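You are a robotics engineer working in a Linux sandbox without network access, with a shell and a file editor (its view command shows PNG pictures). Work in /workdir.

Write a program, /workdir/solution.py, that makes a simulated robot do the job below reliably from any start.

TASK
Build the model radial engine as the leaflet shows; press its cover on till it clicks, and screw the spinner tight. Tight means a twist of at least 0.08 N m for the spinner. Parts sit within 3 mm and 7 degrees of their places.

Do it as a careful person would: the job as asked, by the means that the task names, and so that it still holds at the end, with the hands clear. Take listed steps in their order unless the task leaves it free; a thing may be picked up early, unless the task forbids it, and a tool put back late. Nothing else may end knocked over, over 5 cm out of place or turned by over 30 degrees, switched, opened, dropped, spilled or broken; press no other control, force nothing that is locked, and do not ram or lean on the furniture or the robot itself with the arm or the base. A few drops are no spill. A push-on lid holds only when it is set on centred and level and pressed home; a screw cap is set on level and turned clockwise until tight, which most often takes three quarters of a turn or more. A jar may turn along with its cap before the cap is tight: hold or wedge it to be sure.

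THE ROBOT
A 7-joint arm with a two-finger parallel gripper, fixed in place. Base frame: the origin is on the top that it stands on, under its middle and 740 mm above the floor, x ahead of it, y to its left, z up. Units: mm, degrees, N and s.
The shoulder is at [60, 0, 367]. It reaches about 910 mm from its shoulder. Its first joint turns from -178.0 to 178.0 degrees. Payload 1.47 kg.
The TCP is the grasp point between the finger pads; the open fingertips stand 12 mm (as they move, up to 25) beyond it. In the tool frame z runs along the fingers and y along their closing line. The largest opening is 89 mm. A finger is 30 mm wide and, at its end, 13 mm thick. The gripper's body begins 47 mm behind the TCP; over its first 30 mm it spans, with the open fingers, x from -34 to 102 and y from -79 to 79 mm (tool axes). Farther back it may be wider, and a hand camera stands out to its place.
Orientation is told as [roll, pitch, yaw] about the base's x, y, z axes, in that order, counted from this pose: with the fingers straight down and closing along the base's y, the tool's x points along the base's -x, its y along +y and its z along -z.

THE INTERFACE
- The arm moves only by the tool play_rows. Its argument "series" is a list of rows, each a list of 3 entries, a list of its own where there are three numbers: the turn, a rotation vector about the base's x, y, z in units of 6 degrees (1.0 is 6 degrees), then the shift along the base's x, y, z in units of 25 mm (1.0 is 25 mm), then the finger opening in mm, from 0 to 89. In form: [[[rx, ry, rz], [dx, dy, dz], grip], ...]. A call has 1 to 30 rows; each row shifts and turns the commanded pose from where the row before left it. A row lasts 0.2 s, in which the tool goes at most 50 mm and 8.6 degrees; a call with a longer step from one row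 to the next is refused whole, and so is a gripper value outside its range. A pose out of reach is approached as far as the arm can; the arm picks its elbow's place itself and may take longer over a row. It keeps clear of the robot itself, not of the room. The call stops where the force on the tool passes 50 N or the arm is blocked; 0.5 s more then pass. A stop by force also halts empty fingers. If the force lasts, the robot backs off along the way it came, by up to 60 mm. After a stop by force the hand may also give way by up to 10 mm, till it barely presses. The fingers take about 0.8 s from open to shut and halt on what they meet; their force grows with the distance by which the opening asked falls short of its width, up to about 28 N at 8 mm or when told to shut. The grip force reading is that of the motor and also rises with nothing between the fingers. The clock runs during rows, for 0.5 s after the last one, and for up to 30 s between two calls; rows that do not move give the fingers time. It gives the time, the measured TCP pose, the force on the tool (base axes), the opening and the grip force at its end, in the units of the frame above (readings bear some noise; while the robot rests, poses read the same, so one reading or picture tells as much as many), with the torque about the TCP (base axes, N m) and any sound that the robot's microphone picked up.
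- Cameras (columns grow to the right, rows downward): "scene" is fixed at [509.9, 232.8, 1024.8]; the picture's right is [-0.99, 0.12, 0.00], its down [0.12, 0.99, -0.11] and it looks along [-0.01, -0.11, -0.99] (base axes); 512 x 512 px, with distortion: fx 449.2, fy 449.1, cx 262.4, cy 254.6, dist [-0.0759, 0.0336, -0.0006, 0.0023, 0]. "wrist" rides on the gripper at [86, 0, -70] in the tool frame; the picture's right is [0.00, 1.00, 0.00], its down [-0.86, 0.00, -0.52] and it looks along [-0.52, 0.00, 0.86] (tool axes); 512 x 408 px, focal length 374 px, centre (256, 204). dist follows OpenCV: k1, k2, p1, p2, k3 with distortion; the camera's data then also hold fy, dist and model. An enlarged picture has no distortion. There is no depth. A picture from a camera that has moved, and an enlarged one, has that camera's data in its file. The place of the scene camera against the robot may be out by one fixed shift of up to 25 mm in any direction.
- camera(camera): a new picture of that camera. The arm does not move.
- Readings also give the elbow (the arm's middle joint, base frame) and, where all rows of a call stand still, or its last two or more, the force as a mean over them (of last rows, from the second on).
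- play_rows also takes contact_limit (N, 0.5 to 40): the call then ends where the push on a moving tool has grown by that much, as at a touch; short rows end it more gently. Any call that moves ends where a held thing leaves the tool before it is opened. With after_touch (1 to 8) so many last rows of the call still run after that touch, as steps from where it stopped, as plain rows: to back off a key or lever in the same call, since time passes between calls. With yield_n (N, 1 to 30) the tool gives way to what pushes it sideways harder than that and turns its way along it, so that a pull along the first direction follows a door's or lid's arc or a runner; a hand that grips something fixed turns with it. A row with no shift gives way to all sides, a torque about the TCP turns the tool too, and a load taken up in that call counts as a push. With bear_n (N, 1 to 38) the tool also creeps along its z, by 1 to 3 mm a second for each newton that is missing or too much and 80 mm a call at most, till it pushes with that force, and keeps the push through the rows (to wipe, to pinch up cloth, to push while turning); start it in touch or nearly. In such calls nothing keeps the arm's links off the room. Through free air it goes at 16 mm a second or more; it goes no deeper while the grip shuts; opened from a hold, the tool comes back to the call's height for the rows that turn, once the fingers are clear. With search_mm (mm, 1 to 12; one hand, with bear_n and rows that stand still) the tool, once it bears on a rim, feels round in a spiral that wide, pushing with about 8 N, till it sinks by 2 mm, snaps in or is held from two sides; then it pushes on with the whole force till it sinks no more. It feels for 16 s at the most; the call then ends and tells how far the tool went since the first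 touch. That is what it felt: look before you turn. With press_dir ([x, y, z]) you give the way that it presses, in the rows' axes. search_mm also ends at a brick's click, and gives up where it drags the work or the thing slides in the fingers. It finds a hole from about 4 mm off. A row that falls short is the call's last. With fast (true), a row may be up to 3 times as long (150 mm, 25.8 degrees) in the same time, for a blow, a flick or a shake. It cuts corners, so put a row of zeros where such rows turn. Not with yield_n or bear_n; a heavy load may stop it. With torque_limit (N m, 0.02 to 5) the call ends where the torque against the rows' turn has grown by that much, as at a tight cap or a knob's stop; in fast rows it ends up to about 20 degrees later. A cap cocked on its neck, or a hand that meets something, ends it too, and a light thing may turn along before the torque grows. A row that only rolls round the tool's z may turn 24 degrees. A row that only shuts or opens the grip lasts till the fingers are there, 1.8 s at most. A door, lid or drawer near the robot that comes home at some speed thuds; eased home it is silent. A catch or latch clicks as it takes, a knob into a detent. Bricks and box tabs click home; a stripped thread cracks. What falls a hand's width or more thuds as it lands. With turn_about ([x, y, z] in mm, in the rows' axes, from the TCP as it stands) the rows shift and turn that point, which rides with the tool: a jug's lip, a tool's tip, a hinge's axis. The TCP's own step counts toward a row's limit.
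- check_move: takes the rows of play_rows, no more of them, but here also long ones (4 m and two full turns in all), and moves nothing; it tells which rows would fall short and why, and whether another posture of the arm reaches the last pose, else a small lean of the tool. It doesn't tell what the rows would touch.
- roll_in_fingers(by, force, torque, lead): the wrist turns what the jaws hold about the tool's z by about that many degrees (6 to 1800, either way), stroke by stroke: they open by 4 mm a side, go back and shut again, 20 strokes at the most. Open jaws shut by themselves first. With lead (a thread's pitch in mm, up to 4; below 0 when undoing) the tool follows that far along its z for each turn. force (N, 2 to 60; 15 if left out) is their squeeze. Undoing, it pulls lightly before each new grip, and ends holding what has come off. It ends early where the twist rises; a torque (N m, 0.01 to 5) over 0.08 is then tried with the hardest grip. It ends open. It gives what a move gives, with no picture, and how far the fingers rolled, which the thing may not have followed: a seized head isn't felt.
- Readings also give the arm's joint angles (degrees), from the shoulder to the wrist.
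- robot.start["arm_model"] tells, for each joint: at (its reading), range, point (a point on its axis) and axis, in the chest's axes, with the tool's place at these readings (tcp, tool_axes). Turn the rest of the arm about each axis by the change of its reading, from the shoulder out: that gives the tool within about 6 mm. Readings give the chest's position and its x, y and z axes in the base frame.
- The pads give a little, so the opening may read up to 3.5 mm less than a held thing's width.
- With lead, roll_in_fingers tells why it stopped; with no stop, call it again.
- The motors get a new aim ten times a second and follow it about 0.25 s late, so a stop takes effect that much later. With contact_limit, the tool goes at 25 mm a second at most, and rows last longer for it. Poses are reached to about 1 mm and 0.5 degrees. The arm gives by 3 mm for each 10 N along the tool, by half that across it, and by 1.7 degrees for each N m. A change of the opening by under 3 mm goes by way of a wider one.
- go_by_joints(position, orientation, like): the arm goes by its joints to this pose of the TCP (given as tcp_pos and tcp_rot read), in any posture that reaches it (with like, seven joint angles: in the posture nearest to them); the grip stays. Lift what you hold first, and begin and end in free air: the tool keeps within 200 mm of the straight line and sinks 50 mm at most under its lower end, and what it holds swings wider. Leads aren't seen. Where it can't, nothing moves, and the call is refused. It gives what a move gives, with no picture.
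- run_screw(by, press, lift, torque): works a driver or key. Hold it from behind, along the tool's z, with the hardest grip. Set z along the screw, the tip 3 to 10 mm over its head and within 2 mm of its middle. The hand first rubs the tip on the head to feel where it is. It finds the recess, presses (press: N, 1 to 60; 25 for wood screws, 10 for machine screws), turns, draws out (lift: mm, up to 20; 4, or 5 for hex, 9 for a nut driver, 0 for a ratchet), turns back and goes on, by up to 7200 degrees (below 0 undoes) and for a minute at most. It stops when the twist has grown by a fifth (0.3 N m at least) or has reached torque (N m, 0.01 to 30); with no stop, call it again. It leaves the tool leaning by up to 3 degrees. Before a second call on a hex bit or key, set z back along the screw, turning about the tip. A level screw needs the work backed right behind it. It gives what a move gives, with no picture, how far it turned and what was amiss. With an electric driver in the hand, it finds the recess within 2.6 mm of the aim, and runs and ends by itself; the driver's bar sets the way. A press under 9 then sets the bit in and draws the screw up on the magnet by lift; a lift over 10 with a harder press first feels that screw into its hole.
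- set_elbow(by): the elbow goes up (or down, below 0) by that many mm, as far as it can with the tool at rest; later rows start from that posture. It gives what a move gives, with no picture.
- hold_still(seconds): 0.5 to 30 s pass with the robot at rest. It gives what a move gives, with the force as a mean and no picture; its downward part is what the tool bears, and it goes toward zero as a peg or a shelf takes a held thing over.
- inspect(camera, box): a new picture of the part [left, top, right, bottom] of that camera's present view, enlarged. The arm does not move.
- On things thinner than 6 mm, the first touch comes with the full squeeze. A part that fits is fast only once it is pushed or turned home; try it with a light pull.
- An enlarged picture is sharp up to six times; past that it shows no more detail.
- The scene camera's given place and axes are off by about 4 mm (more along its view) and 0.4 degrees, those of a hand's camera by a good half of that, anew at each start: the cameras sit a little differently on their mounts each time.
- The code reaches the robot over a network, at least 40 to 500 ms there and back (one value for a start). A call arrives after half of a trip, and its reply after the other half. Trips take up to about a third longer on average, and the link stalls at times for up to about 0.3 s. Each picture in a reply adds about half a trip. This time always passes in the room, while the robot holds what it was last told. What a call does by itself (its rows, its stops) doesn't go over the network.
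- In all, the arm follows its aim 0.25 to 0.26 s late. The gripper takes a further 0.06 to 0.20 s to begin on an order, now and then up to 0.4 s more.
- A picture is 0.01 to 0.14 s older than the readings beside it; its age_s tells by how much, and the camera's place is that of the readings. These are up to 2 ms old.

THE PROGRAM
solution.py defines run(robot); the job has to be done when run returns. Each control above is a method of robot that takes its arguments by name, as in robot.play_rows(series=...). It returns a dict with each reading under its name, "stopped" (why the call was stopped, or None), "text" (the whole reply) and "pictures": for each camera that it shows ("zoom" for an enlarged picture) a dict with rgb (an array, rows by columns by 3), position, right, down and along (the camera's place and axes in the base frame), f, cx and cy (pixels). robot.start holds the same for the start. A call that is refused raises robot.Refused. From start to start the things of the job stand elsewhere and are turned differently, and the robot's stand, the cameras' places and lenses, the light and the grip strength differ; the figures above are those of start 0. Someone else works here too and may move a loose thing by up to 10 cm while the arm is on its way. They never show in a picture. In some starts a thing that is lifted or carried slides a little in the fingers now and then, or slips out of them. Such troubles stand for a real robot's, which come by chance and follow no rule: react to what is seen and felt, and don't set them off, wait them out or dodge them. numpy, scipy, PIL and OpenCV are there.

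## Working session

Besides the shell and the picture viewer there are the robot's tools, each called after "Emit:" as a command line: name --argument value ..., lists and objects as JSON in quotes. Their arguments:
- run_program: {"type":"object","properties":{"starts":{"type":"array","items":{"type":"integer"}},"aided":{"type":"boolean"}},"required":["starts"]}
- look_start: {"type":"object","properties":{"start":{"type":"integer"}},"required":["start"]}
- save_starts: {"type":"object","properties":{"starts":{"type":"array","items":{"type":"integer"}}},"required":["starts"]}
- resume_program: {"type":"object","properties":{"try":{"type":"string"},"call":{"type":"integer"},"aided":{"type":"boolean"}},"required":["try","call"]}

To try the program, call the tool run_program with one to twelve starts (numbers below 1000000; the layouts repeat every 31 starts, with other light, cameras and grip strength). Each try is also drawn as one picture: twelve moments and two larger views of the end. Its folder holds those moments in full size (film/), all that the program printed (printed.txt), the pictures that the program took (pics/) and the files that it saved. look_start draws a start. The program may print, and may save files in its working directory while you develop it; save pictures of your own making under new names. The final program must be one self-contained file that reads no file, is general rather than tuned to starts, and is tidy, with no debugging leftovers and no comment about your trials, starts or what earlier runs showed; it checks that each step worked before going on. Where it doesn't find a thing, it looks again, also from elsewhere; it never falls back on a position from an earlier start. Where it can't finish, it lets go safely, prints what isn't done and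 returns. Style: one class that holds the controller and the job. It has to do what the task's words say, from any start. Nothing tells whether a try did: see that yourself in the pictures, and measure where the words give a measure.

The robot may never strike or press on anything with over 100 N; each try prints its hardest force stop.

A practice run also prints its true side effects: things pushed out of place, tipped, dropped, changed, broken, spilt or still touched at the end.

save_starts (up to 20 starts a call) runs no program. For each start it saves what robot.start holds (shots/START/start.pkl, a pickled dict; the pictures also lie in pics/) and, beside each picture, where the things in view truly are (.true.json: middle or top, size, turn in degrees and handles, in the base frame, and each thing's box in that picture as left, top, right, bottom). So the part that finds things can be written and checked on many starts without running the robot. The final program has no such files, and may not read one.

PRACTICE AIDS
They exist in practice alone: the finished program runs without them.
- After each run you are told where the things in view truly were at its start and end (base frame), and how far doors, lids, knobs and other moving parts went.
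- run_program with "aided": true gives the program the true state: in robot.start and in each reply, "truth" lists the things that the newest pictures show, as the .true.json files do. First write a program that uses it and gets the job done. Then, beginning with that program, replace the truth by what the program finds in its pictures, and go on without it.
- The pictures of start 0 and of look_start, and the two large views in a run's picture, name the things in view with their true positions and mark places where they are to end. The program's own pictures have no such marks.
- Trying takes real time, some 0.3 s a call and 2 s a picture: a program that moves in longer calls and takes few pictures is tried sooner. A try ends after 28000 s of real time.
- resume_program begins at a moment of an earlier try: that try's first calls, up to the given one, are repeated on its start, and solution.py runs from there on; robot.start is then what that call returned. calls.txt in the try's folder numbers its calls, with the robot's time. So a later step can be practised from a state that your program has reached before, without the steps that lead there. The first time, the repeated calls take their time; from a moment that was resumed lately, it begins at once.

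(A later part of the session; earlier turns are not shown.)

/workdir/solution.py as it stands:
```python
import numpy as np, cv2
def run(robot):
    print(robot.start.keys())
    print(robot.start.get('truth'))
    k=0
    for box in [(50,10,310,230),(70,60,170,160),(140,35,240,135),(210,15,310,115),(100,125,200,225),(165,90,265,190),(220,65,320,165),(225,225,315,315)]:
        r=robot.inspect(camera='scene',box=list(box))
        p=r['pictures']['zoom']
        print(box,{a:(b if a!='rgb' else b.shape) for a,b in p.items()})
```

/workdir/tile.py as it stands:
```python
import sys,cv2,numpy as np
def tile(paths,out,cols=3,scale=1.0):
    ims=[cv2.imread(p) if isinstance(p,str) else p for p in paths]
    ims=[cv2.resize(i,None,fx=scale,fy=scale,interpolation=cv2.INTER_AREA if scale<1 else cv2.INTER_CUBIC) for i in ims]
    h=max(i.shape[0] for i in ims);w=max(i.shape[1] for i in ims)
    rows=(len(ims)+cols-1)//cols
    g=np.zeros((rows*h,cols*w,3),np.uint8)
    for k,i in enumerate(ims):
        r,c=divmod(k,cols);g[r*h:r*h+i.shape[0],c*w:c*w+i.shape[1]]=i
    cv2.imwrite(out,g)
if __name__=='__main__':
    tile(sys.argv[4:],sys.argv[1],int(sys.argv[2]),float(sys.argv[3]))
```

View /tmp/a.png

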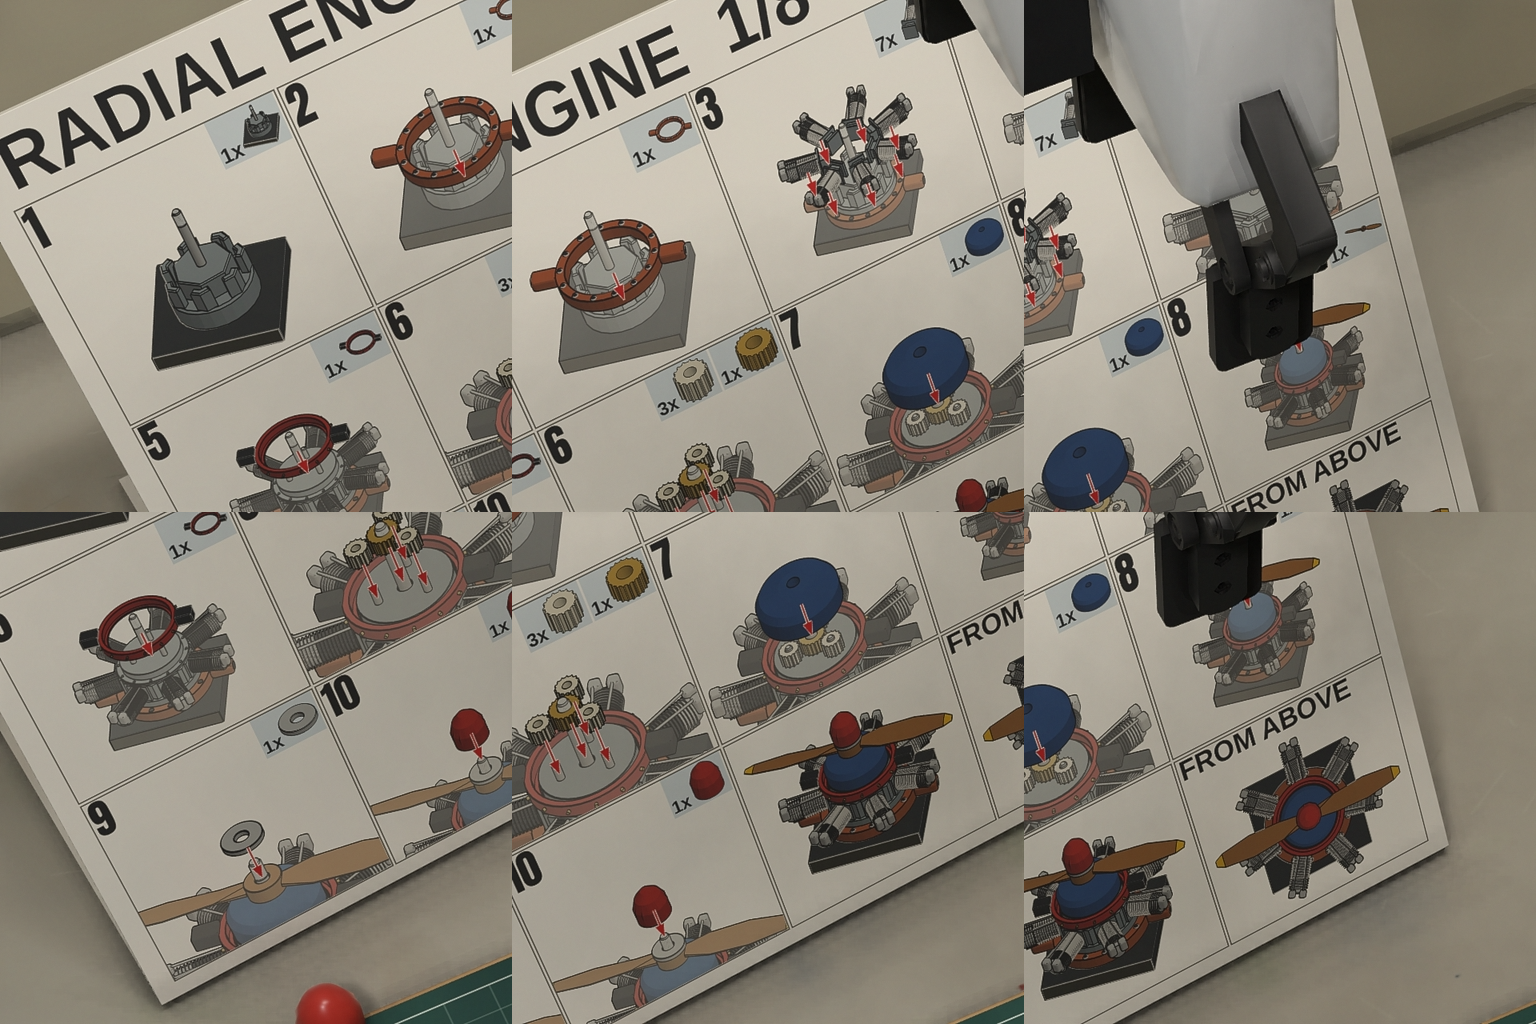

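```bash
cd /workdir; cat > base.py <<'E'
import numpy as np, cv2, time, pickle
from scipy.spatial.transform import Rotation as Rot
R0=np.diag([-1.,1.,-1.])
CAM=np.array([86.,0,-70]); CAM_ALONG=np.array([-0.517,0,0.856])
def Rz(a): return Rot.from_euler('z',a,degrees=True).as_matrix()
def Ry(a): return Rot.from_euler('y',a,degrees=True).as_matrix()
def Rx(a): return Rot.from_euler('x',a,degrees=True).as_matrix()
def rpy(r): return Rot.from_euler('xyz',r,degrees=True).as_matrix()@R0
def proj(p,X):
    d=np.asarray(X,float)-p['position']; z=d@p['along']
    return np.stack([p['cx']+p['f']*(d@p['right'])/z,p['cy']+p['f']*(d@p['down'])/z],-1)
class Arm:
    def __init__(s,robot):
        s.robot=robot; s.r=robot.start; s.p=np.array(s.r['tcp_pos'],float); s.R=rpy(s.r['tcp_rot']); s.g=min(89,s.r['width'])
    def note(s,r):
        s.r=r; s.p=np.array(r['tcp_pos'],float); s.R=rpy(r['tcp_rot']); return r
    def rows(s,rows,**k):
        return s.note(s.robot.play_rows(series=rows,**k))
    def move(s,p,R=None,g=None,step=40,rstep=8,**k):
        p=np.array(p,float); R=s.R if R is None else R
        if g is not None: s.g=g
        d=p-s.p; rv=Rot.from_matrix(R@s.R.T).as_rotvec(degrees=True)
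        n=max(1,int(np.ceil(max(np.linalg.norm(d)/step,np.linalg.norm(rv)/rstep))))
        row=[list(rv/n/6),list(d/n/25),float(s.g)]
        while n>0:
            r=s.rows([row]*min(n,30),**k); n-=30
            if r['stopped']: break
        return r
    def look(s,target,dist,yaw=0,tilt=31.1):
        R=Rz(yaw)@Ry(tilt)@R0
        p=np.array(target,float)-R@CAM_ALONG*dist-R@CAM
        return s.move(p,R)
    def pic(s): return s.robot.camera(camera='wrist')['pictures']['wrist']
    def zoom(s,X,half):
        R=s.R; cam=dict(position=s.p+R@CAM,along=R@CAM_ALONG,right=R@np.array([0,1.,0]),down=R@np.array([-.856,0,-.517]),f=374,cx=256,cy=204)
        u,v=proj(cam,X); h=half*374/((np.array(X)-cam['position'])@cam['along'])
        b=[int(max(0,u-h)),int(max(0,v-h)),int(min(512,u+h)),int(min(408,v+h))]
        return s.robot.inspect(camera='wrist',box=b)['pictures']['zoom']
E
cat > mk.sh <<'E'
#!/bin/bash
cat base.py $1 > solution.py
E
chmod +x mk.sh
cat > e1.py <<'E'
def run(robot):
    a=Arm(robot)
    t0=time.time()
    r=a.move([450,0,300]); print(r['text'], r['pictures'].keys(), time.time()-t0)
    r=a.move([450,0,300]); print(r['text'], r['pictures'].keys(), time.time()-t0)
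    r=a.look([470,-200,110],330,yaw=-90,tilt=-10); print(r['text'])
    a.pic()
    for j in range(3):
        for i in range(4):
            robot.inspect(camera='wrist',box=[20+i*110,30+j*110,160+i*110,170+j*110])
    print(time.time()-t0)
E
./mk.sh e1.py
python3 - <<'E'
import pickle,numpy as np,cv2
d=pickle.load(open('/workdir/shots/7/start.pkl','rb'));p=d['pictures']['scene']
def bp(u,v,z):
    x=cv2.undistortPoints(np.array([[[u,v]]],float),np.array([[p['f'],0,p['cx']],[0,p['fy'],p['cy']],[0,0,1]]),p['dist'])[0,0]
    r=p['along']+x[0]*p['right']+x[1]*p['down'];return p['position']+r*(z-p['position'][2])/r[2]
print(bp(118,220,0),bp(303,130,0),bp(59,88,200),bp(268,268,50))
E
```

```text
[ 691.71957443 -162.26905703    0.        ] [ 253.12265986 -191.45695559    0.        ] [ 688.32120655 -351.55877499  200.        ] [471.58390037  81.10373688  50.        ]
```

Emit:
run_program --starts '[7]' --aided true

```text
start 7: the program ran to its end; ended at 14 s after 16 calls; force stops 0; side effects: none; picture: runs/003_start7/film.png
truly, at the start (base frame, mm): exhaust ring middle [682.0, -31.0, 16.0], turned 179.0 degrees; finned cylinder middle [154.0, 76.0, 11.0], turned 78.0 degrees; finned cylinder middle [334.0, 112.0, 21.0], turned -180.0 degrees; finned cylinder middle [615.0, 158.0, 21.0], turned 91.0 degrees; finned cylinder middle [368.0, -33.0, 21.0], turned -117.0 degrees; finned cylinder middle [332.0, 186.0, 21.0], turned -168.0 degrees; finned cylinder middle [150.0, 198.0, 11.0], turned -94.0 degrees; finned cylinder middle [177.0, -24.0, 21.0], turned 157.0 degrees; ignition ring middle [454.0, 209.0, 15.0], turned -51.0 degrees; large gear middle [602.0, 235.0, 5.0], turned 174.0 degrees; small gear middle [698.0, -101.0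, 15.0], turned -64.0 degrees; small gear middle [810.0, -74.0, 5.0], turned 37.0 degrees; small gear middle [584.0, 114.0, 15.0], turned -87.0 degrees; gear housing middle [670.0, 163.0, 22.0], turned 180.0 degrees; propeller middle [280.0, -87.0, 16.0], turned 180.0 degrees; hub plate middle [476.0, -65.0, 19.0], turned 180.0 degrees
truly, at the end (base frame, mm): exhaust ring middle [682.0, -31.0, 16.0], turned 179.0 degrees; finned cylinder middle [334.0, 112.0, 21.0], turned -180.0 degrees; finned cylinder middle [615.0, 158.0, 21.0], turned 91.0 degrees; finned cylinder middle [368.0, -33.0, 21.0], turned -117.0 degrees; finned cylinder middle [332.0, 186.0, 21.0], turned -168.0 degrees; finned cylinder middle [150.0, 198.0, 11.0], turned -94.0 degrees; ignition ring middle [454.0, 209.0, 15.0], turned -51.0 degrees; large gear middle [602.0, 235.0, 5.0], turned 174.0 degrees; small gear middle [698.0, -101.0, 15.0], turned -64.0 degrees; small gear middle [810.0, -74.0, 5.0], turned 37.0 degrees; small gear middle [584.0, 114.0, 15.0], turned -87.0 degrees; gear housing middle [670.0, 163.0, 22.0], turned 180.0 degrees; propeller middle [280.0, -87.0, 16.0], turned 180.0 degrees; hub plate middle [476.0, -65.0, 19.0], turned 180.0 degrees; crankcase cover middle [754.0, 148.0, 21.0], turned -2.0 degrees; spinner middle [613.0, -114.0, 24.0], turned 43.0 degrees
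t: 1.8
tcp_pos: [450.6, -0.4, 300.4]
tcp_rot: [-0.1, 0.1, 0.0]
ft_force: [0.2, -0.4, 0.9]
wrist_torque: [-0.02, 0.0, -0.04]
width: 88.8
gripper_force: 0.0
joint angles: [-36.7, -16.2, 34.6, 135.2, 10.6, 58.8, 171.3]
elbow: [44.9, 48.1, 658.3]
joints allow a turn about the tool's z of: [40.0, -360.0]
chest position: [-0.1, -0.1, 367.0]
chest axes: [[1.0, 0.0, 0.0], [0.0, 1.0, 0.0], [0.0, 0.0, 1.0]] dict_keys([]) 0.75063157081604
t: 2.9
tcp_pos: [449.5, -0.3, 299.3]
tcp_rot: [0.0, 0.0, 0.0]
ft_force: [-0.6, 0.3, 0.5]
wrist_torque: [0.02, 0.06, 0.0]
width: 88.8
gripper_force: 0.0
joint angles: [-36.6, -16.4, 34.5, 135.6, 10.8, 58.5, 171.1]
elbow: [47.1, 46.6, 661.5]
joints allow a turn about the tool's z of: [40.0, -360.0]
chest position: [-0.1, -0.1, 367.0]
chest axes: [[1.0, 0.0, 0.0], [0.0, 1.0, 0.0], [0.0, 0.0, 1.0]] dict_keys([]) 1.2326555252075195
t: 5.8
tcp_pos: [461.7, -52.8, 303.4]
tcp_rot: [-2.0, -6.8, -59.9]
ft_force: [-0.5, -0.3, -0.8]
wrist_torque: [0.01, 0.02, 0.0]
width: 88.8
gripper_force: 0.0
joint angles: [-126.5, -115.8, 45.0, 126.5, 85.3, 133.4, 175.2]
elbow: [257.2, 204.4, 271.6]
out of reach, approached as far as the arm can: row 9 (row 9: joint 2, 7 at its end (1 is at the shoulder); short by 6.0 mm and 7.0 degrees)
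joints allow a turn about the tool's z of: [0.0, -350.0]
chest position: [-0.1, -0.1, 367.0]
chest axes: [[1.0, 0.0, 0.0], [0.0, 1.0, 0.0], [0.0, 0.0, 1.0]]
11.68696665763855
```

```bash
cd /workdir; ls runs/003_start7/pics | head -50; python3 tile.py /tmp/a.png 3 1 runs/003_start7/pics/001_wrist.png runs/003_start7/film/11*.png runs/003_start7/pics/00[2-5]_zoom.png
```

```text
000_scene.json
000_scene.png
000_wrist.json
000_wrist.png
005_wrist.json
005_wrist.png
006_zoom.json
006_zoom.png
007_zoom.json
007_zoom.png
008_zoom.json
008_zoom.png
009_zoom.json
009_zoom.png
010_zoom.json
010_zoom.png
011_zoom.json
011_zoom.png
012_zoom.json
012_zoom.png
013_zoom.json
013_zoom.png
015_zoom.json
015_zoom.png
016_zoom.json
016_zoom.png
017_zoom.json
017_zoom.png
018_zoom.json
018_zoom.png[ WARN:0@0.011] global loadsave.cpp:275 findDecoder imread_('runs/003_start7/pics/001_wrist.png'): can't open/read file: check file path/integrity
[ WARN:0@0.018] global loadsave.cpp:275 findDecoder imread_('runs/003_start7/pics/00[2-5]_zoom.png'): can't open/read file: check file path/integrity
Traceback (most recent call last):
  File "/workdir/tile.py", line 12, in <module>
    tile(sys.argv[4:],sys.argv[1],int(sys.argv[2]),float(sys.argv[3]))
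    ~~~~^^^^^^^^^^^^^^^^^^^^^^^^^^^^^^^^^^^^^^^^^^^^^^^^^^^^^^^^^^^^^^
  File "/workdir/tile.py", line 4, in tile
    ims=[cv2.resize(i,None,fx=scale,fy=scale,interpolation=cv2.INTER_AREA if scale<1 else cv2.INTER_CUBIC) for i in ims]
         ~~~~~~~~~~^^^^^^^^^^^^^^^^^^^^^^^^^^^^^^^^^^^^^^^^^^^^^^^^^^^^^^^^^^^^^^^^^^^^^^^^^^^^^^^^^^^^^^^
cv2.error: OpenCV(4.12.0) /io/opencv/modules/imgproc/src/resize.cpp:4208: error: (-215:Assertion failed) !ssize.empty() in function 'resize'
```

View /tmp/a.png

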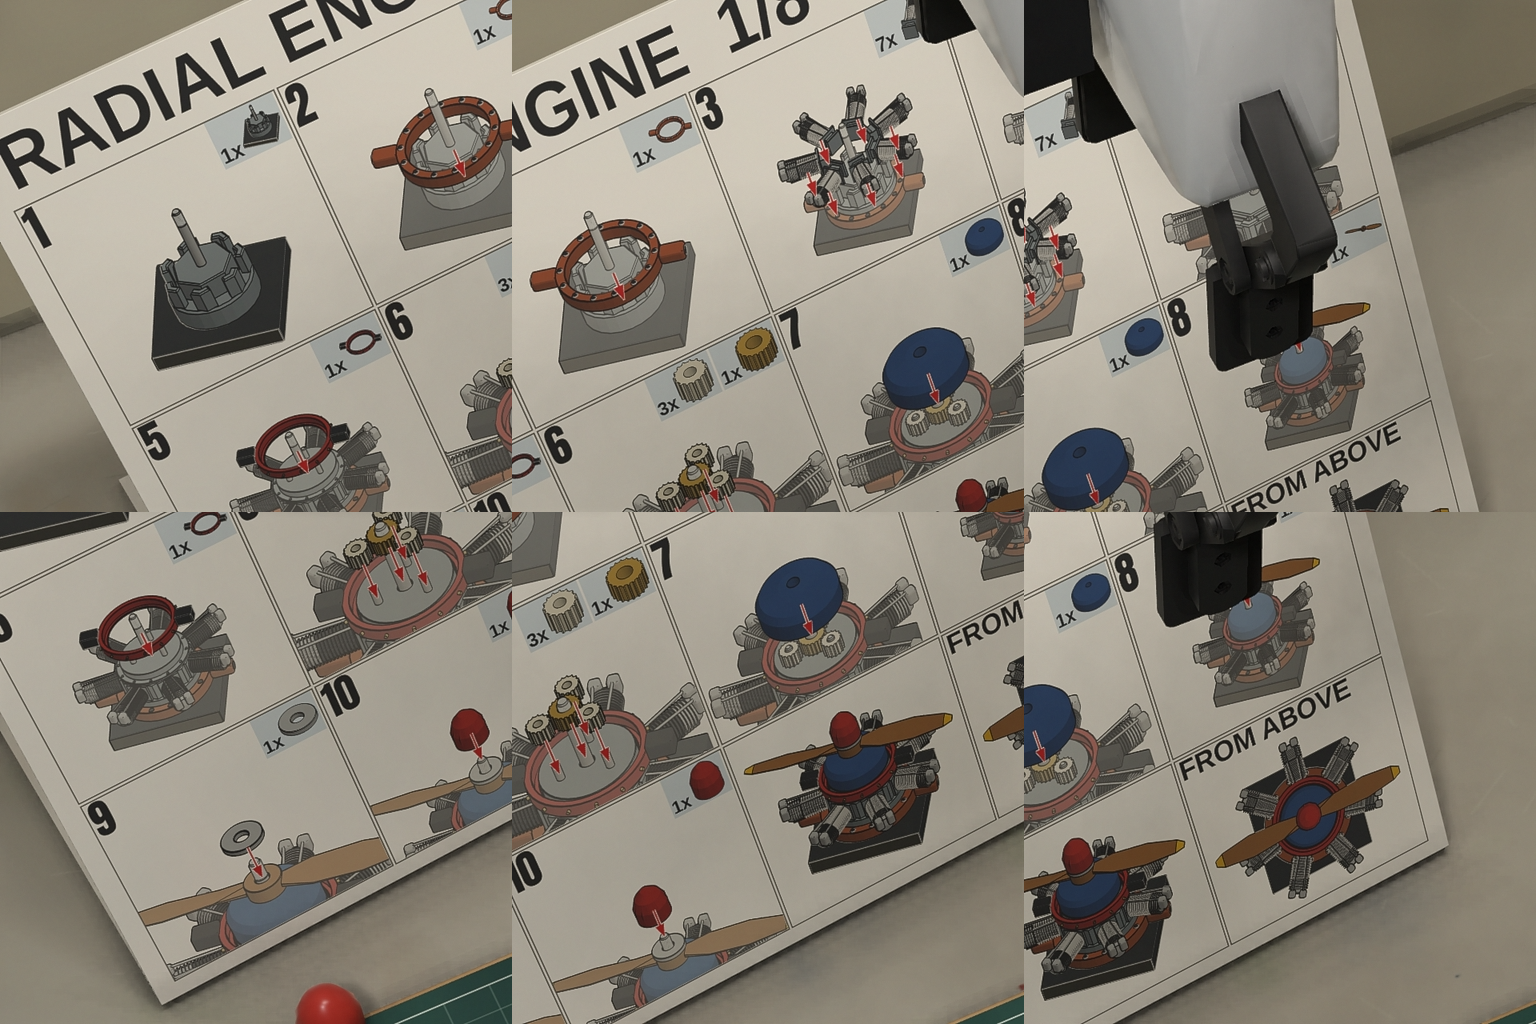

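```bash
cd /workdir; cat > base.py <<'E'
import numpy as np, cv2, time, pickle
from scipy.spatial.transform import Rotation as Rot
np.set_printoptions(precision=2,suppress=True,linewidth=150)
R0=np.diag([-1.,1.,-1.])
CAM=np.array([86.,0,-70]); CAM_ALONG=np.array([-0.517,0,0.856])
def Rz(a): return Rot.from_euler('z',a,degrees=True).as_matrix()
def Ry(a): return Rot.from_euler('y',a,degrees=True).as_matrix()
def Rx(a): return Rot.from_euler('x',a,degrees=True).as_matrix()
def rpy(r): return Rot.from_euler('xyz',r,degrees=True).as_matrix()@R0
def ori(yaw,tilt=0,roll=0): return Rz(yaw)@Ry(tilt)@Rx(roll)@R0
def proj(p,X):
    d=np.asarray(X,float)-p['position']; z=d@p['along']
    return np.stack([p['cx']+p['f']*(d@p['right'])/z,p['cy']+p['f']*(d@p['down'])/z],-1)
def azim(p): return np.degrees(np.arctan2(p[1],p[0]-60))
def wrap(a): return (a+180)%360-180
LOG=[]
def dump(): pickle.dump(LOG,open('log.pkl','wb'))
class Arm:
    def __init__(s,robot):
        s.robot=robot; s.note(robot.start); s.g=min(89,s.r['width']); s.sync()
    def sync(s):
        r=s.r; ref=180+azim(s.p)-r['joint angles'][6]
        s.c=np.array([*s.p,ref+wrap(r['tcp_rot'][2]-ref),r['tcp_rot'][1],r['tcp_rot'][0]])
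    def note(s,r):
        s.r=r; s.p=np.array(r['tcp_pos'],float); s.R=rpy(r['tcp_rot']); return r
    def rows(s,rows,**k):
        return s.note(s.robot.play_rows(series=rows,**k))
    def fit(s,yaw,p):
        ref=180+azim(p); return ref+wrap(yaw-ref)
    def move(s,p,yaw=None,tilt=0,roll=0,g=None,step=40,rstep=8,rest=0,**k):
        yaw=s.c[3] if yaw is None else s.fit(yaw,p)
        if g is not None: s.g=g
        t=np.array([*p,yaw,tilt,roll],float); d=t-s.c
        n=max(1,int(np.ceil(max(np.linalg.norm(d[:3])/step,np.linalg.norm(d[3:])/rstep))))
        cs=[s.c+d*i/n for i in range(n+1)]
        rows=[[list(Rot.from_matrix(ori(*b[3:])@ori(*a[3:]).T).as_rotvec(degrees=True)/6),list((b-a)[:3]/25),float(s.g)] for a,b in zip(cs,cs[1:])]
        rows+=[[[0,0,0],[0,0,0],float(s.g)]]*rest
        s.c=t
        for i in range(0,len(rows),30):
            r=s.rows(rows[i:i+30],**k)
            if r['stopped']: print('stopped',r['stopped']); s.sync(); break
        return r
    def grip(s,g,n=1):
        s.g=g; return s.rows([[[0,0,0],[0,0,0],float(g)]]*n)
    def look(s,target,dist,yaw=180,tilt=31.1):
        R=ori(yaw,tilt)
        p=np.array(target,float)-R@CAM_ALONG*dist-R@CAM
        return s.move(p,yaw,tilt,rest=1)
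    def keep(s,r,key,tag):
        p=r['pictures'][key]; LOG.append(dict(tag=tag,pic=p,p=s.p,R=s.R,truth=r.get('truth'),width=s.r['width'])); return p
    def pic(s,tag=''): return s.keep(s.robot.camera(camera='wrist'),'wrist',tag)
    def zoom(s,X,half,tag=''):
        R=s.R; cam=dict(position=s.p+R@CAM,along=R@CAM_ALONG,right=R@np.array([0,1.,0]),down=R@np.array([-.856,0,-.517]),f=374,cx=256,cy=204)
        u,v=proj(cam,X); h=half*374/((np.array(X)-cam['position'])@cam['along'])
        b=[int(max(0,u-h)),int(max(0,v-h)),int(min(512,u+h)),int(min(408,v+h))]
        return s.keep(s.robot.inspect(camera='wrist',box=b),'zoom',tag)
    def show(s,tag=''):
        r=s.r; print(tag,'t',r['t'],'cmd',s.c,'pos',r['tcp_pos'],r['tcp_rot'],'F',r['ft_force'],'T',r['wrist_torque'],'w',r['width'],r['gripper_force'])
E
cat > e1.py <<'E'
def run(robot):
    a=Arm(robot)
    a.move([450,0,320],180); a.show(); print(a.r['joint angles'])
    r=a.look([470,-250,100],400,yaw=270,tilt=-10); a.show(); print(a.r['joint angles'])
    a.pic()
    for j in range(3):
        for i in range(4):
            robot.inspect(camera='wrist',box=[50+i*100,60+j*85,170+i*100,170+j*85])
    a.move([450,80,300],180)
    for yaw,tilt in [(180,31),(180,0),(270,-10),(90,-10)]:
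        a.look([471,81,40],230,yaw,tilt); a.show(); a.zoom([471,81,45],62,'case')
    a.look([471,81,40],200,180,31); a.show(); a.zoom([471,81,45],36,'case')
    for n,X,h in [('cyl',[334,112,21],35),('ign',[454,209,15],60),('exh',[682,-31,16],72),('cover',[754,148,21],40),('housing',[670,163,22],36),('spinner',[613,-114,24],22),('hub',[476,-65,19],22),('prop',[280,-87,16],105),('sg',[584,114,15],16),('lg',[602,235,5],16)]:
        a.move([a.c[0],a.c[1],max(a.c[2],150)],None,a.c[4])
        yaw=180 if X[0]<500 else 270 if X[1]<0 else 90
        if X[1]<0: yaw=270
        a.look(X,220,yaw,0); a.zoom(X,h,n); a.show(n)
        a.look(X,220,yaw,31 if X[1]>-80 else 20); a.zoom(X,h,n); a.show(n)
    dump()
E
./mk.sh e1.py
```

```text
(no output)
```

Emit:
run_program --starts '[7]' --aided true

```text
start 7: the program ran to its end; ended at 125 s after 76 calls; force stops 0; side effects: none; picture: runs/004_start7/film.png
truly, at the start (base frame, mm): exhaust ring middle [682.0, -31.0, 16.0], turned 179.0 degrees; finned cylinder middle [154.0, 76.0, 11.0], turned 78.0 degrees; finned cylinder middle [334.0, 112.0, 21.0], turned -180.0 degrees; finned cylinder middle [615.0, 158.0, 21.0], turned 91.0 degrees; finned cylinder middle [368.0, -33.0, 21.0], turned -117.0 degrees; finned cylinder middle [332.0, 186.0, 21.0], turned -168.0 degrees; finned cylinder middle [150.0, 198.0, 11.0], turned -94.0 degrees; finned cylinder middle [177.0, -24.0, 21.0], turned 157.0 degrees; ignition ring middle [454.0, 209.0, 15.0], turned -51.0 degrees; large gear middle [602.0, 235.0, 5.0], turned 174.0 degrees; small gear middle [698.0, -101.0, 15.0], turned -64.0 degrees; small gear middle [810.0, -74.0, 5.0], turned 37.0 degrees; small gear middle [584.0, 114.0,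 15.0], turned -87.0 degrees; gear housing middle [670.0, 163.0, 22.0], turned 180.0 degrees; propeller middle [280.0, -87.0, 16.0], turned 180.0 degrees; hub plate middle [476.0, -65.0, 19.0], turned 180.0 degrees
truly, at the end (base frame, mm): exhaust ring middle [682.0, -31.0, 16.0], turned 179.0 degrees; finned cylinder middle [334.0, 112.0, 21.0], turned -180.0 degrees; finned cylinder middle [615.0, 158.0, 21.0], turned 91.0 degrees; finned cylinder middle [368.0, -33.0, 21.0], turned -117.0 degrees; finned cylinder middle [332.0, 186.0, 21.0], turned -168.0 degrees; finned cylinder middle [150.0, 198.0, 11.0], turned -94.0 degrees; finned cylinder middle [177.0, -24.0, 21.0], turned 157.0 degrees; ignition ring middle [454.0, 209.0, 15.0], turned -51.0 degrees; large gear middle [602.0, 235.0, 5.0], turned 174.0 degrees; small gear middle [698.0, -101.0, 15.0], turned -64.0 degrees; small gear middle [810.0, -74.0, 5.0], turned 37.0 degrees; gear housing middle [670.0, 163.0, 22.0], turned 180.0 degrees; propeller middle [280.0, -87.0, 16.0], turned 180.0 degrees; hub plate middle [476.0, -65.0, 19.0], turned 180.0 degrees; crankcase cover middle [754.0, 148.0, 21.0], turned -2.0 degrees; spinner middle [613.0, -114.0, 24.0], turned 43.0 degrees
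.     0.     0.  ] pos [680.9, -3.8, 131.2] [0.0, -0.2, -90.1] F [0.2, 0.1, 0.1] T [0.02, -0.01, 0.0] w 88.8 0.0
exh t 65.4 cmd [682.   -68.16 131.71 270.    31.     0.  ] pos [681.2, -68.1, 131.4] [0.0, 31.1, -90.2] F [-0.4, 0.1, 0.3] T [0.04, 0.03, 0.0] w 88.8 0.2
cover t 73.0 cmd [754.   120.26 139.32  90.     0.     0.  ] pos [751.6, 119.7, 137.3] [0.2, -0.2, 89.9] F [-0.8, -0.7, 0.6] T [-0.02, 0.02, -0.01] w 88.8 0.0
cover t 75.9 cmd [754.   185.16 136.71  90.    31.     0.  ] pos [750.3, 151.2, 135.8] [-0.1, 15.4, 90.0] F [-0.5, -0.1, 0.1] T [0.01, -0.01, 0.01] w 88.8 0.0
housing t 80.2 cmd [670.   135.26 140.32  90.     0.     0.  ] pos [667.0, 101.7, 139.2] [0.1, -15.5, 90.0] F [0.9, 0.1, 0.5] T [0.0, 0.0, 0.01] w 88.8 0.0
housing t 82.7 cmd [670.   200.16 137.71  90.    31.     0.  ] pos [667.6, 167.3, 136.8] [0.2, 15.3, 90.0] F [0.4, 0.6, 0.1] T [0.03, 0.01, -0.03] w 88.8 0.0
spinner t 91.0 cmd [613.   -86.26 142.32 270.     0.     0.  ] pos [610.4, -119.5, 142.5] [-0.1, -15.9, -89.9] F [-0.2, 0.0, -0.3] T [0.04, -0.01, 0.03] w 88.8 0.1
spinner t 93.3 cmd [ 613.   -128.4   144.67  270.     20.      0.  ] pos [609.3, -163.2, 145.3] [0.0, 4.3, -90.0] F [0.5, -0.2, -0.4] T [-0.02, 0.0, 0.01] w 88.8 0.0
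hub t 97.3 cmd [476.   -37.26 137.32 270.     0.     0.  ] pos [474.2, -69.4, 138.6] [0.0, -15.5, -90.0] F [-0.1, 0.2, -0.4] T [-0.04, 0.01, 0.02] w 88.8 0.0
hub t 99.8 cmd [ 476.   -102.16  134.71  270.     31.      0.  ] pos [474.1, -137.2, 135.8] [-0.2, 15.4, -89.9] F [0.2, -0.2, 0.2] T [0.01, -0.01, 0.01] w 88.8 0.0
prop t 105.0 cmd [280.   -59.26 134.32 270.     0.     0.  ] pos [275.6, -91.6, 134.9] [-0.1, -15.6, -90.1] F [0.1, -0.5, -0.1] T [-0.04, -0.02, 0.02] w 88.8 0.1
prop t 107.4 cmd [ 280.   -101.4   136.67  270.     20.      0.  ] pos [276.0, -133.8, 137.7] [0.2, 4.5, -90.1] F [0.2, -0.1, 0.1] T [0.01, 0.0, -0.02] w 88.8 0.0
sg t 114.9 cmd [584.    86.26 133.32  90.     0.     0.  ] pos [580.6, 53.5, 133.3] [-0.1, -15.7, 89.9] F [0.1, 0.6, -0.5] T [0.02, 0.01, 0.0] w 88.8 0.1
sg t 117.6 cmd [584.   151.16 130.71  90.    31.     0.  ] pos [580.0, 119.3, 131.0] [-0.1, 15.3, 89.9] F [-0.2, -0.8, -0.5] T [0.0, -0.03, 0.0] w 88.8 0.0
lg t 121.3 cmd [602.   207.26 123.32  90.     0.     0.  ] pos [599.2, 175.4, 123.8] [0.2, -15.5, 89.9] F [0.4, -0.5, 0.6] T [-0.01, 0.02, -0.01] w 88.8 0.0
lg t 124.0 cmd [602.   272.16 120.71  90.    31.     0.  ] pos [599.0, 239.7, 121.4] [0.0, 15.4, 89.9] F [0.0, -0.2, -1.0] T [0.03, -0.03, -0.03] w 88.8 0.1
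```

```bash
cd /workdir; head -20 runs/004_start7/printed.txt; ls runs/004_start7 runs/004_start7/pics/*.png | tr '\n' ' '; f=(runs/004_start7/pics/*zoom.png); python3 tile.py /tmp/a.png 4 0.9 ${f[@]:0:12};  python3 tile.py /tmp/b.png 3 1 ${f[@]:12:6}; python3 tile.py /tmp/c.png 4 0.9 ${f[@]:18:12}; python3 tile.py /tmp/d.png 4 0.9 ${f[@]:30:12}
```

```text
 t 5.4 cmd [450.   0. 320. 180.   0.   0.] pos [449.1, 0.7, 316.9] [0.2, -0.1, -180.0] F [-0.5, -0.1, -1.0] T [-0.01, 0.0, 0.0] w 88.8 0.1
[-10.0, -14.8, 9.5, 133.8, 2.6, 60.9, -2.1]
 t 9.1 cmd [470.   -83.73 347.28 270.   -10.     0.  ] pos [469.0, -84.2, 346.7] [0.1, -10.1, -89.8] F [-0.2, 1.0, -0.6] T [0.03, 0.0, -0.02] w 88.8 0.1
[-5.7, -11.7, -0.9, 126.9, -11.3, 64.0, -91.8]
 t 24.5 cmd [433.86  81.   165.71 180.    31.     0.  ] pos [432.4, 80.0, 165.4] [-0.1, 31.2, -179.8] F [-0.5, 1.0, -0.6] T [0.03, 0.0, 0.0] w 88.8 0.1
 t 27.1 cmd [503.91  81.   166.88 180.     0.     0.  ] pos [502.7, 80.0, 165.9] [-0.2, -0.1, 180.0] F [0.2, 0.3, 0.0] T [-0.02, -0.01, -0.02] w 88.8 0.1
 t 31.3 cmd [471.   135.44 159.24 270.   -10.     0.  ] pos [470.3, 134.1, 160.2] [-0.1, -9.9, -89.8] F [-0.3, -0.5, 0.6] T [-0.02, -0.02, 0.02] w 88.8 0.0
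 t 37.6 cmd [471.    26.56 159.24  90.   -10.     0.  ] pos [470.4, 26.1, 159.6] [0.1, -9.8, 89.8] F [0.2, 0.2, 0.2] T [-0.02, 0.0, -0.02] w 88.8 0.0
 t 42.0 cmd [433.79  81.   135.71 180.    31.     0.  ] pos [432.9, 80.7, 135.2] [-0.1, 30.8, 180.0] F [0.6, -0.4, -0.2] T [0.02, -0.02, 0.01] w 88.8 0.0
cyl t 46.2 cmd [361.74 112.   139.32 180.     0.     0.  ] pos [360.6, 112.3, 139.3] [0.0, 0.1, 179.9] F [-0.5, 0.8, 0.0] T [0.01, -0.03, 0.05] w 88.8 0.0
cyl t 48.8 cmd [296.84 112.   136.71 180.    31.     0.  ] pos [296.7, 111.5, 135.8] [0.0, 30.8, -180.0] F [-0.7, 0.1, 0.3] T [0.03, 0.01, 0.0] w 88.8 0.1
ign t 53.8 cmd [481.74 209.   133.32 180.     0.     0.  ] pos [481.4, 209.7, 133.6] [0.1, 0.0, 179.9] F [-0.2, 0.5, 1.1] T [0.02, -0.02, 0.01] w 88.8 0.0
ign t 56.4 cmd [416.84 209.   130.71 180.    31.     0.  ] pos [415.0, 209.7, 130.5] [0.2, 30.9, -179.7] F [-0.2, -0.8, -0.6] T [-0.05, -0.01, -0.02] w 88.8 0.0
exh t 62.9 cmd [682.    -3.26 134.32 270.     0.     0.  ] pos [680.9, -3.8, 131.2] [0.0, -0.2, -90.1] F [0.2, 0.1, 0.1] T [0.02, -0.01, 0.0] w 88.8 0.0
exh t 65.4 cmd [682.   -68.16 131.71 270.    31.     0.  ] pos [681.2, -68.1, 131.4] [0.0, 31.1, -90.2] F [-0.4, 0.1, 0.3] T [0.04, 0.03, 0.0] w 88.8 0.2
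cover t 73.0 cmd [754.   120.26 139.32  90.     0.     0.  ] pos [751.6, 119.7, 137.3] [0.2, -0.2, 89.9] F [-0.8, -0.7, 0.6] T [-0.02, 0.02, -0.01] w 88.8 0.0
cover t 75.9 cmd [754.   185.16 136.71  90.    31.     0.  ] pos [750.3, 151.2, 135.8] [-0.1, 15.4, 90.0] F [-0.5, -0.1, 0.1] T [0.01, -0.01, 0.01] w 88.8 0.0
housing t 80.2 cmd [670.   135.26 140.32  90.     0.     0.  ] pos [667.0, 101.7, 139.2] [0.1, -15.5, 90.0] F [0.9, 0.1, 0.5] T [0.0, 0.0, 0.01] w 88.8 0.0
housing t 82.7 cmd [670.   200.16 137.71  90.    31.     0.  ] pos [667.6, 167.3, 136.8] [0.2, 15.3, 90.0] F [0.4, 0.6, 0.1] T [0.03, 0.01, -0.03] w 88.8 0.0
spinner t 91.0 cmd [613.   -86.26 142.32 270.     0.     0.  ] pos [610.4, -119.5, 142.5] [-0.1, -15.9, -89.9] F [-0.2, 0.0, -0.3] T [0.04, -0.01, 0.03] w 88.8 0.1
runs/004_start7/pics/000_scene.png runs/004_start7/pics/000_wrist.png runs/004_start7/pics/004_wrist.png runs/004_start7/pics/005_zoom.png runs/004_start7/pics/006_zoom.png runs/004_start7/pics/008_zoom.png runs/004_start7/pics/009_zoom.png runs/004_start7/pics/010_zoom.png runs/004_start7/pics/011_zoom.png runs/004_start7/pics/012_zoom.png runs/004_start7/pics/013_zoom.png runs/004_start7/pics/014_zoom.png runs/004_start7/pics/015_zoom.png runs/004_start7/pics/016_zoom.png runs/004_start7/pics/018_zoom.png runs/004_start7/pics/022_zoom.png runs/004_start7/pics/024_zoom.png runs/004_start7/pics/027_zoom.png runs/004_start7/pics/030_zoom.png runs/004_start7/pics/032_zoom.png runs/004_start7/pics/036_zoom.png runs/004_start7/pics/038_zoom.png runs/004_start7/pics/042_zoom.png runs/004_start7/pics/045_zoom.png runs/004_start7/pics/049_zoom.png runs/004_start7/pics/051_zoom.png runs/004_start7/pics/055_zoom.png runs/004_start7/pics/057_zoom.png runs/004_start7/pics/061_zoom.png runs/004_start7/pics/063_zoom.png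 runs/004_start7/pics/067_zoom.png runs/004_start7/pics/069_zoom.png runs/004_start7/pics/073_zoom.png runs/004_start7/pics/075_zoom.png runs/004_start7/pics/079_zoom.png runs/004_start7/pics/081_zoom.png runs/004_start7/pics/085_zoom.png runs/004_start7/pics/087_zoom.png runs/004_start7/pics/091_zoom.png runs/004_start7/pics/093_zoom.png  runs/004_start7: calls.txt film film.png log.pkl pics printed.txt solution.py 
```

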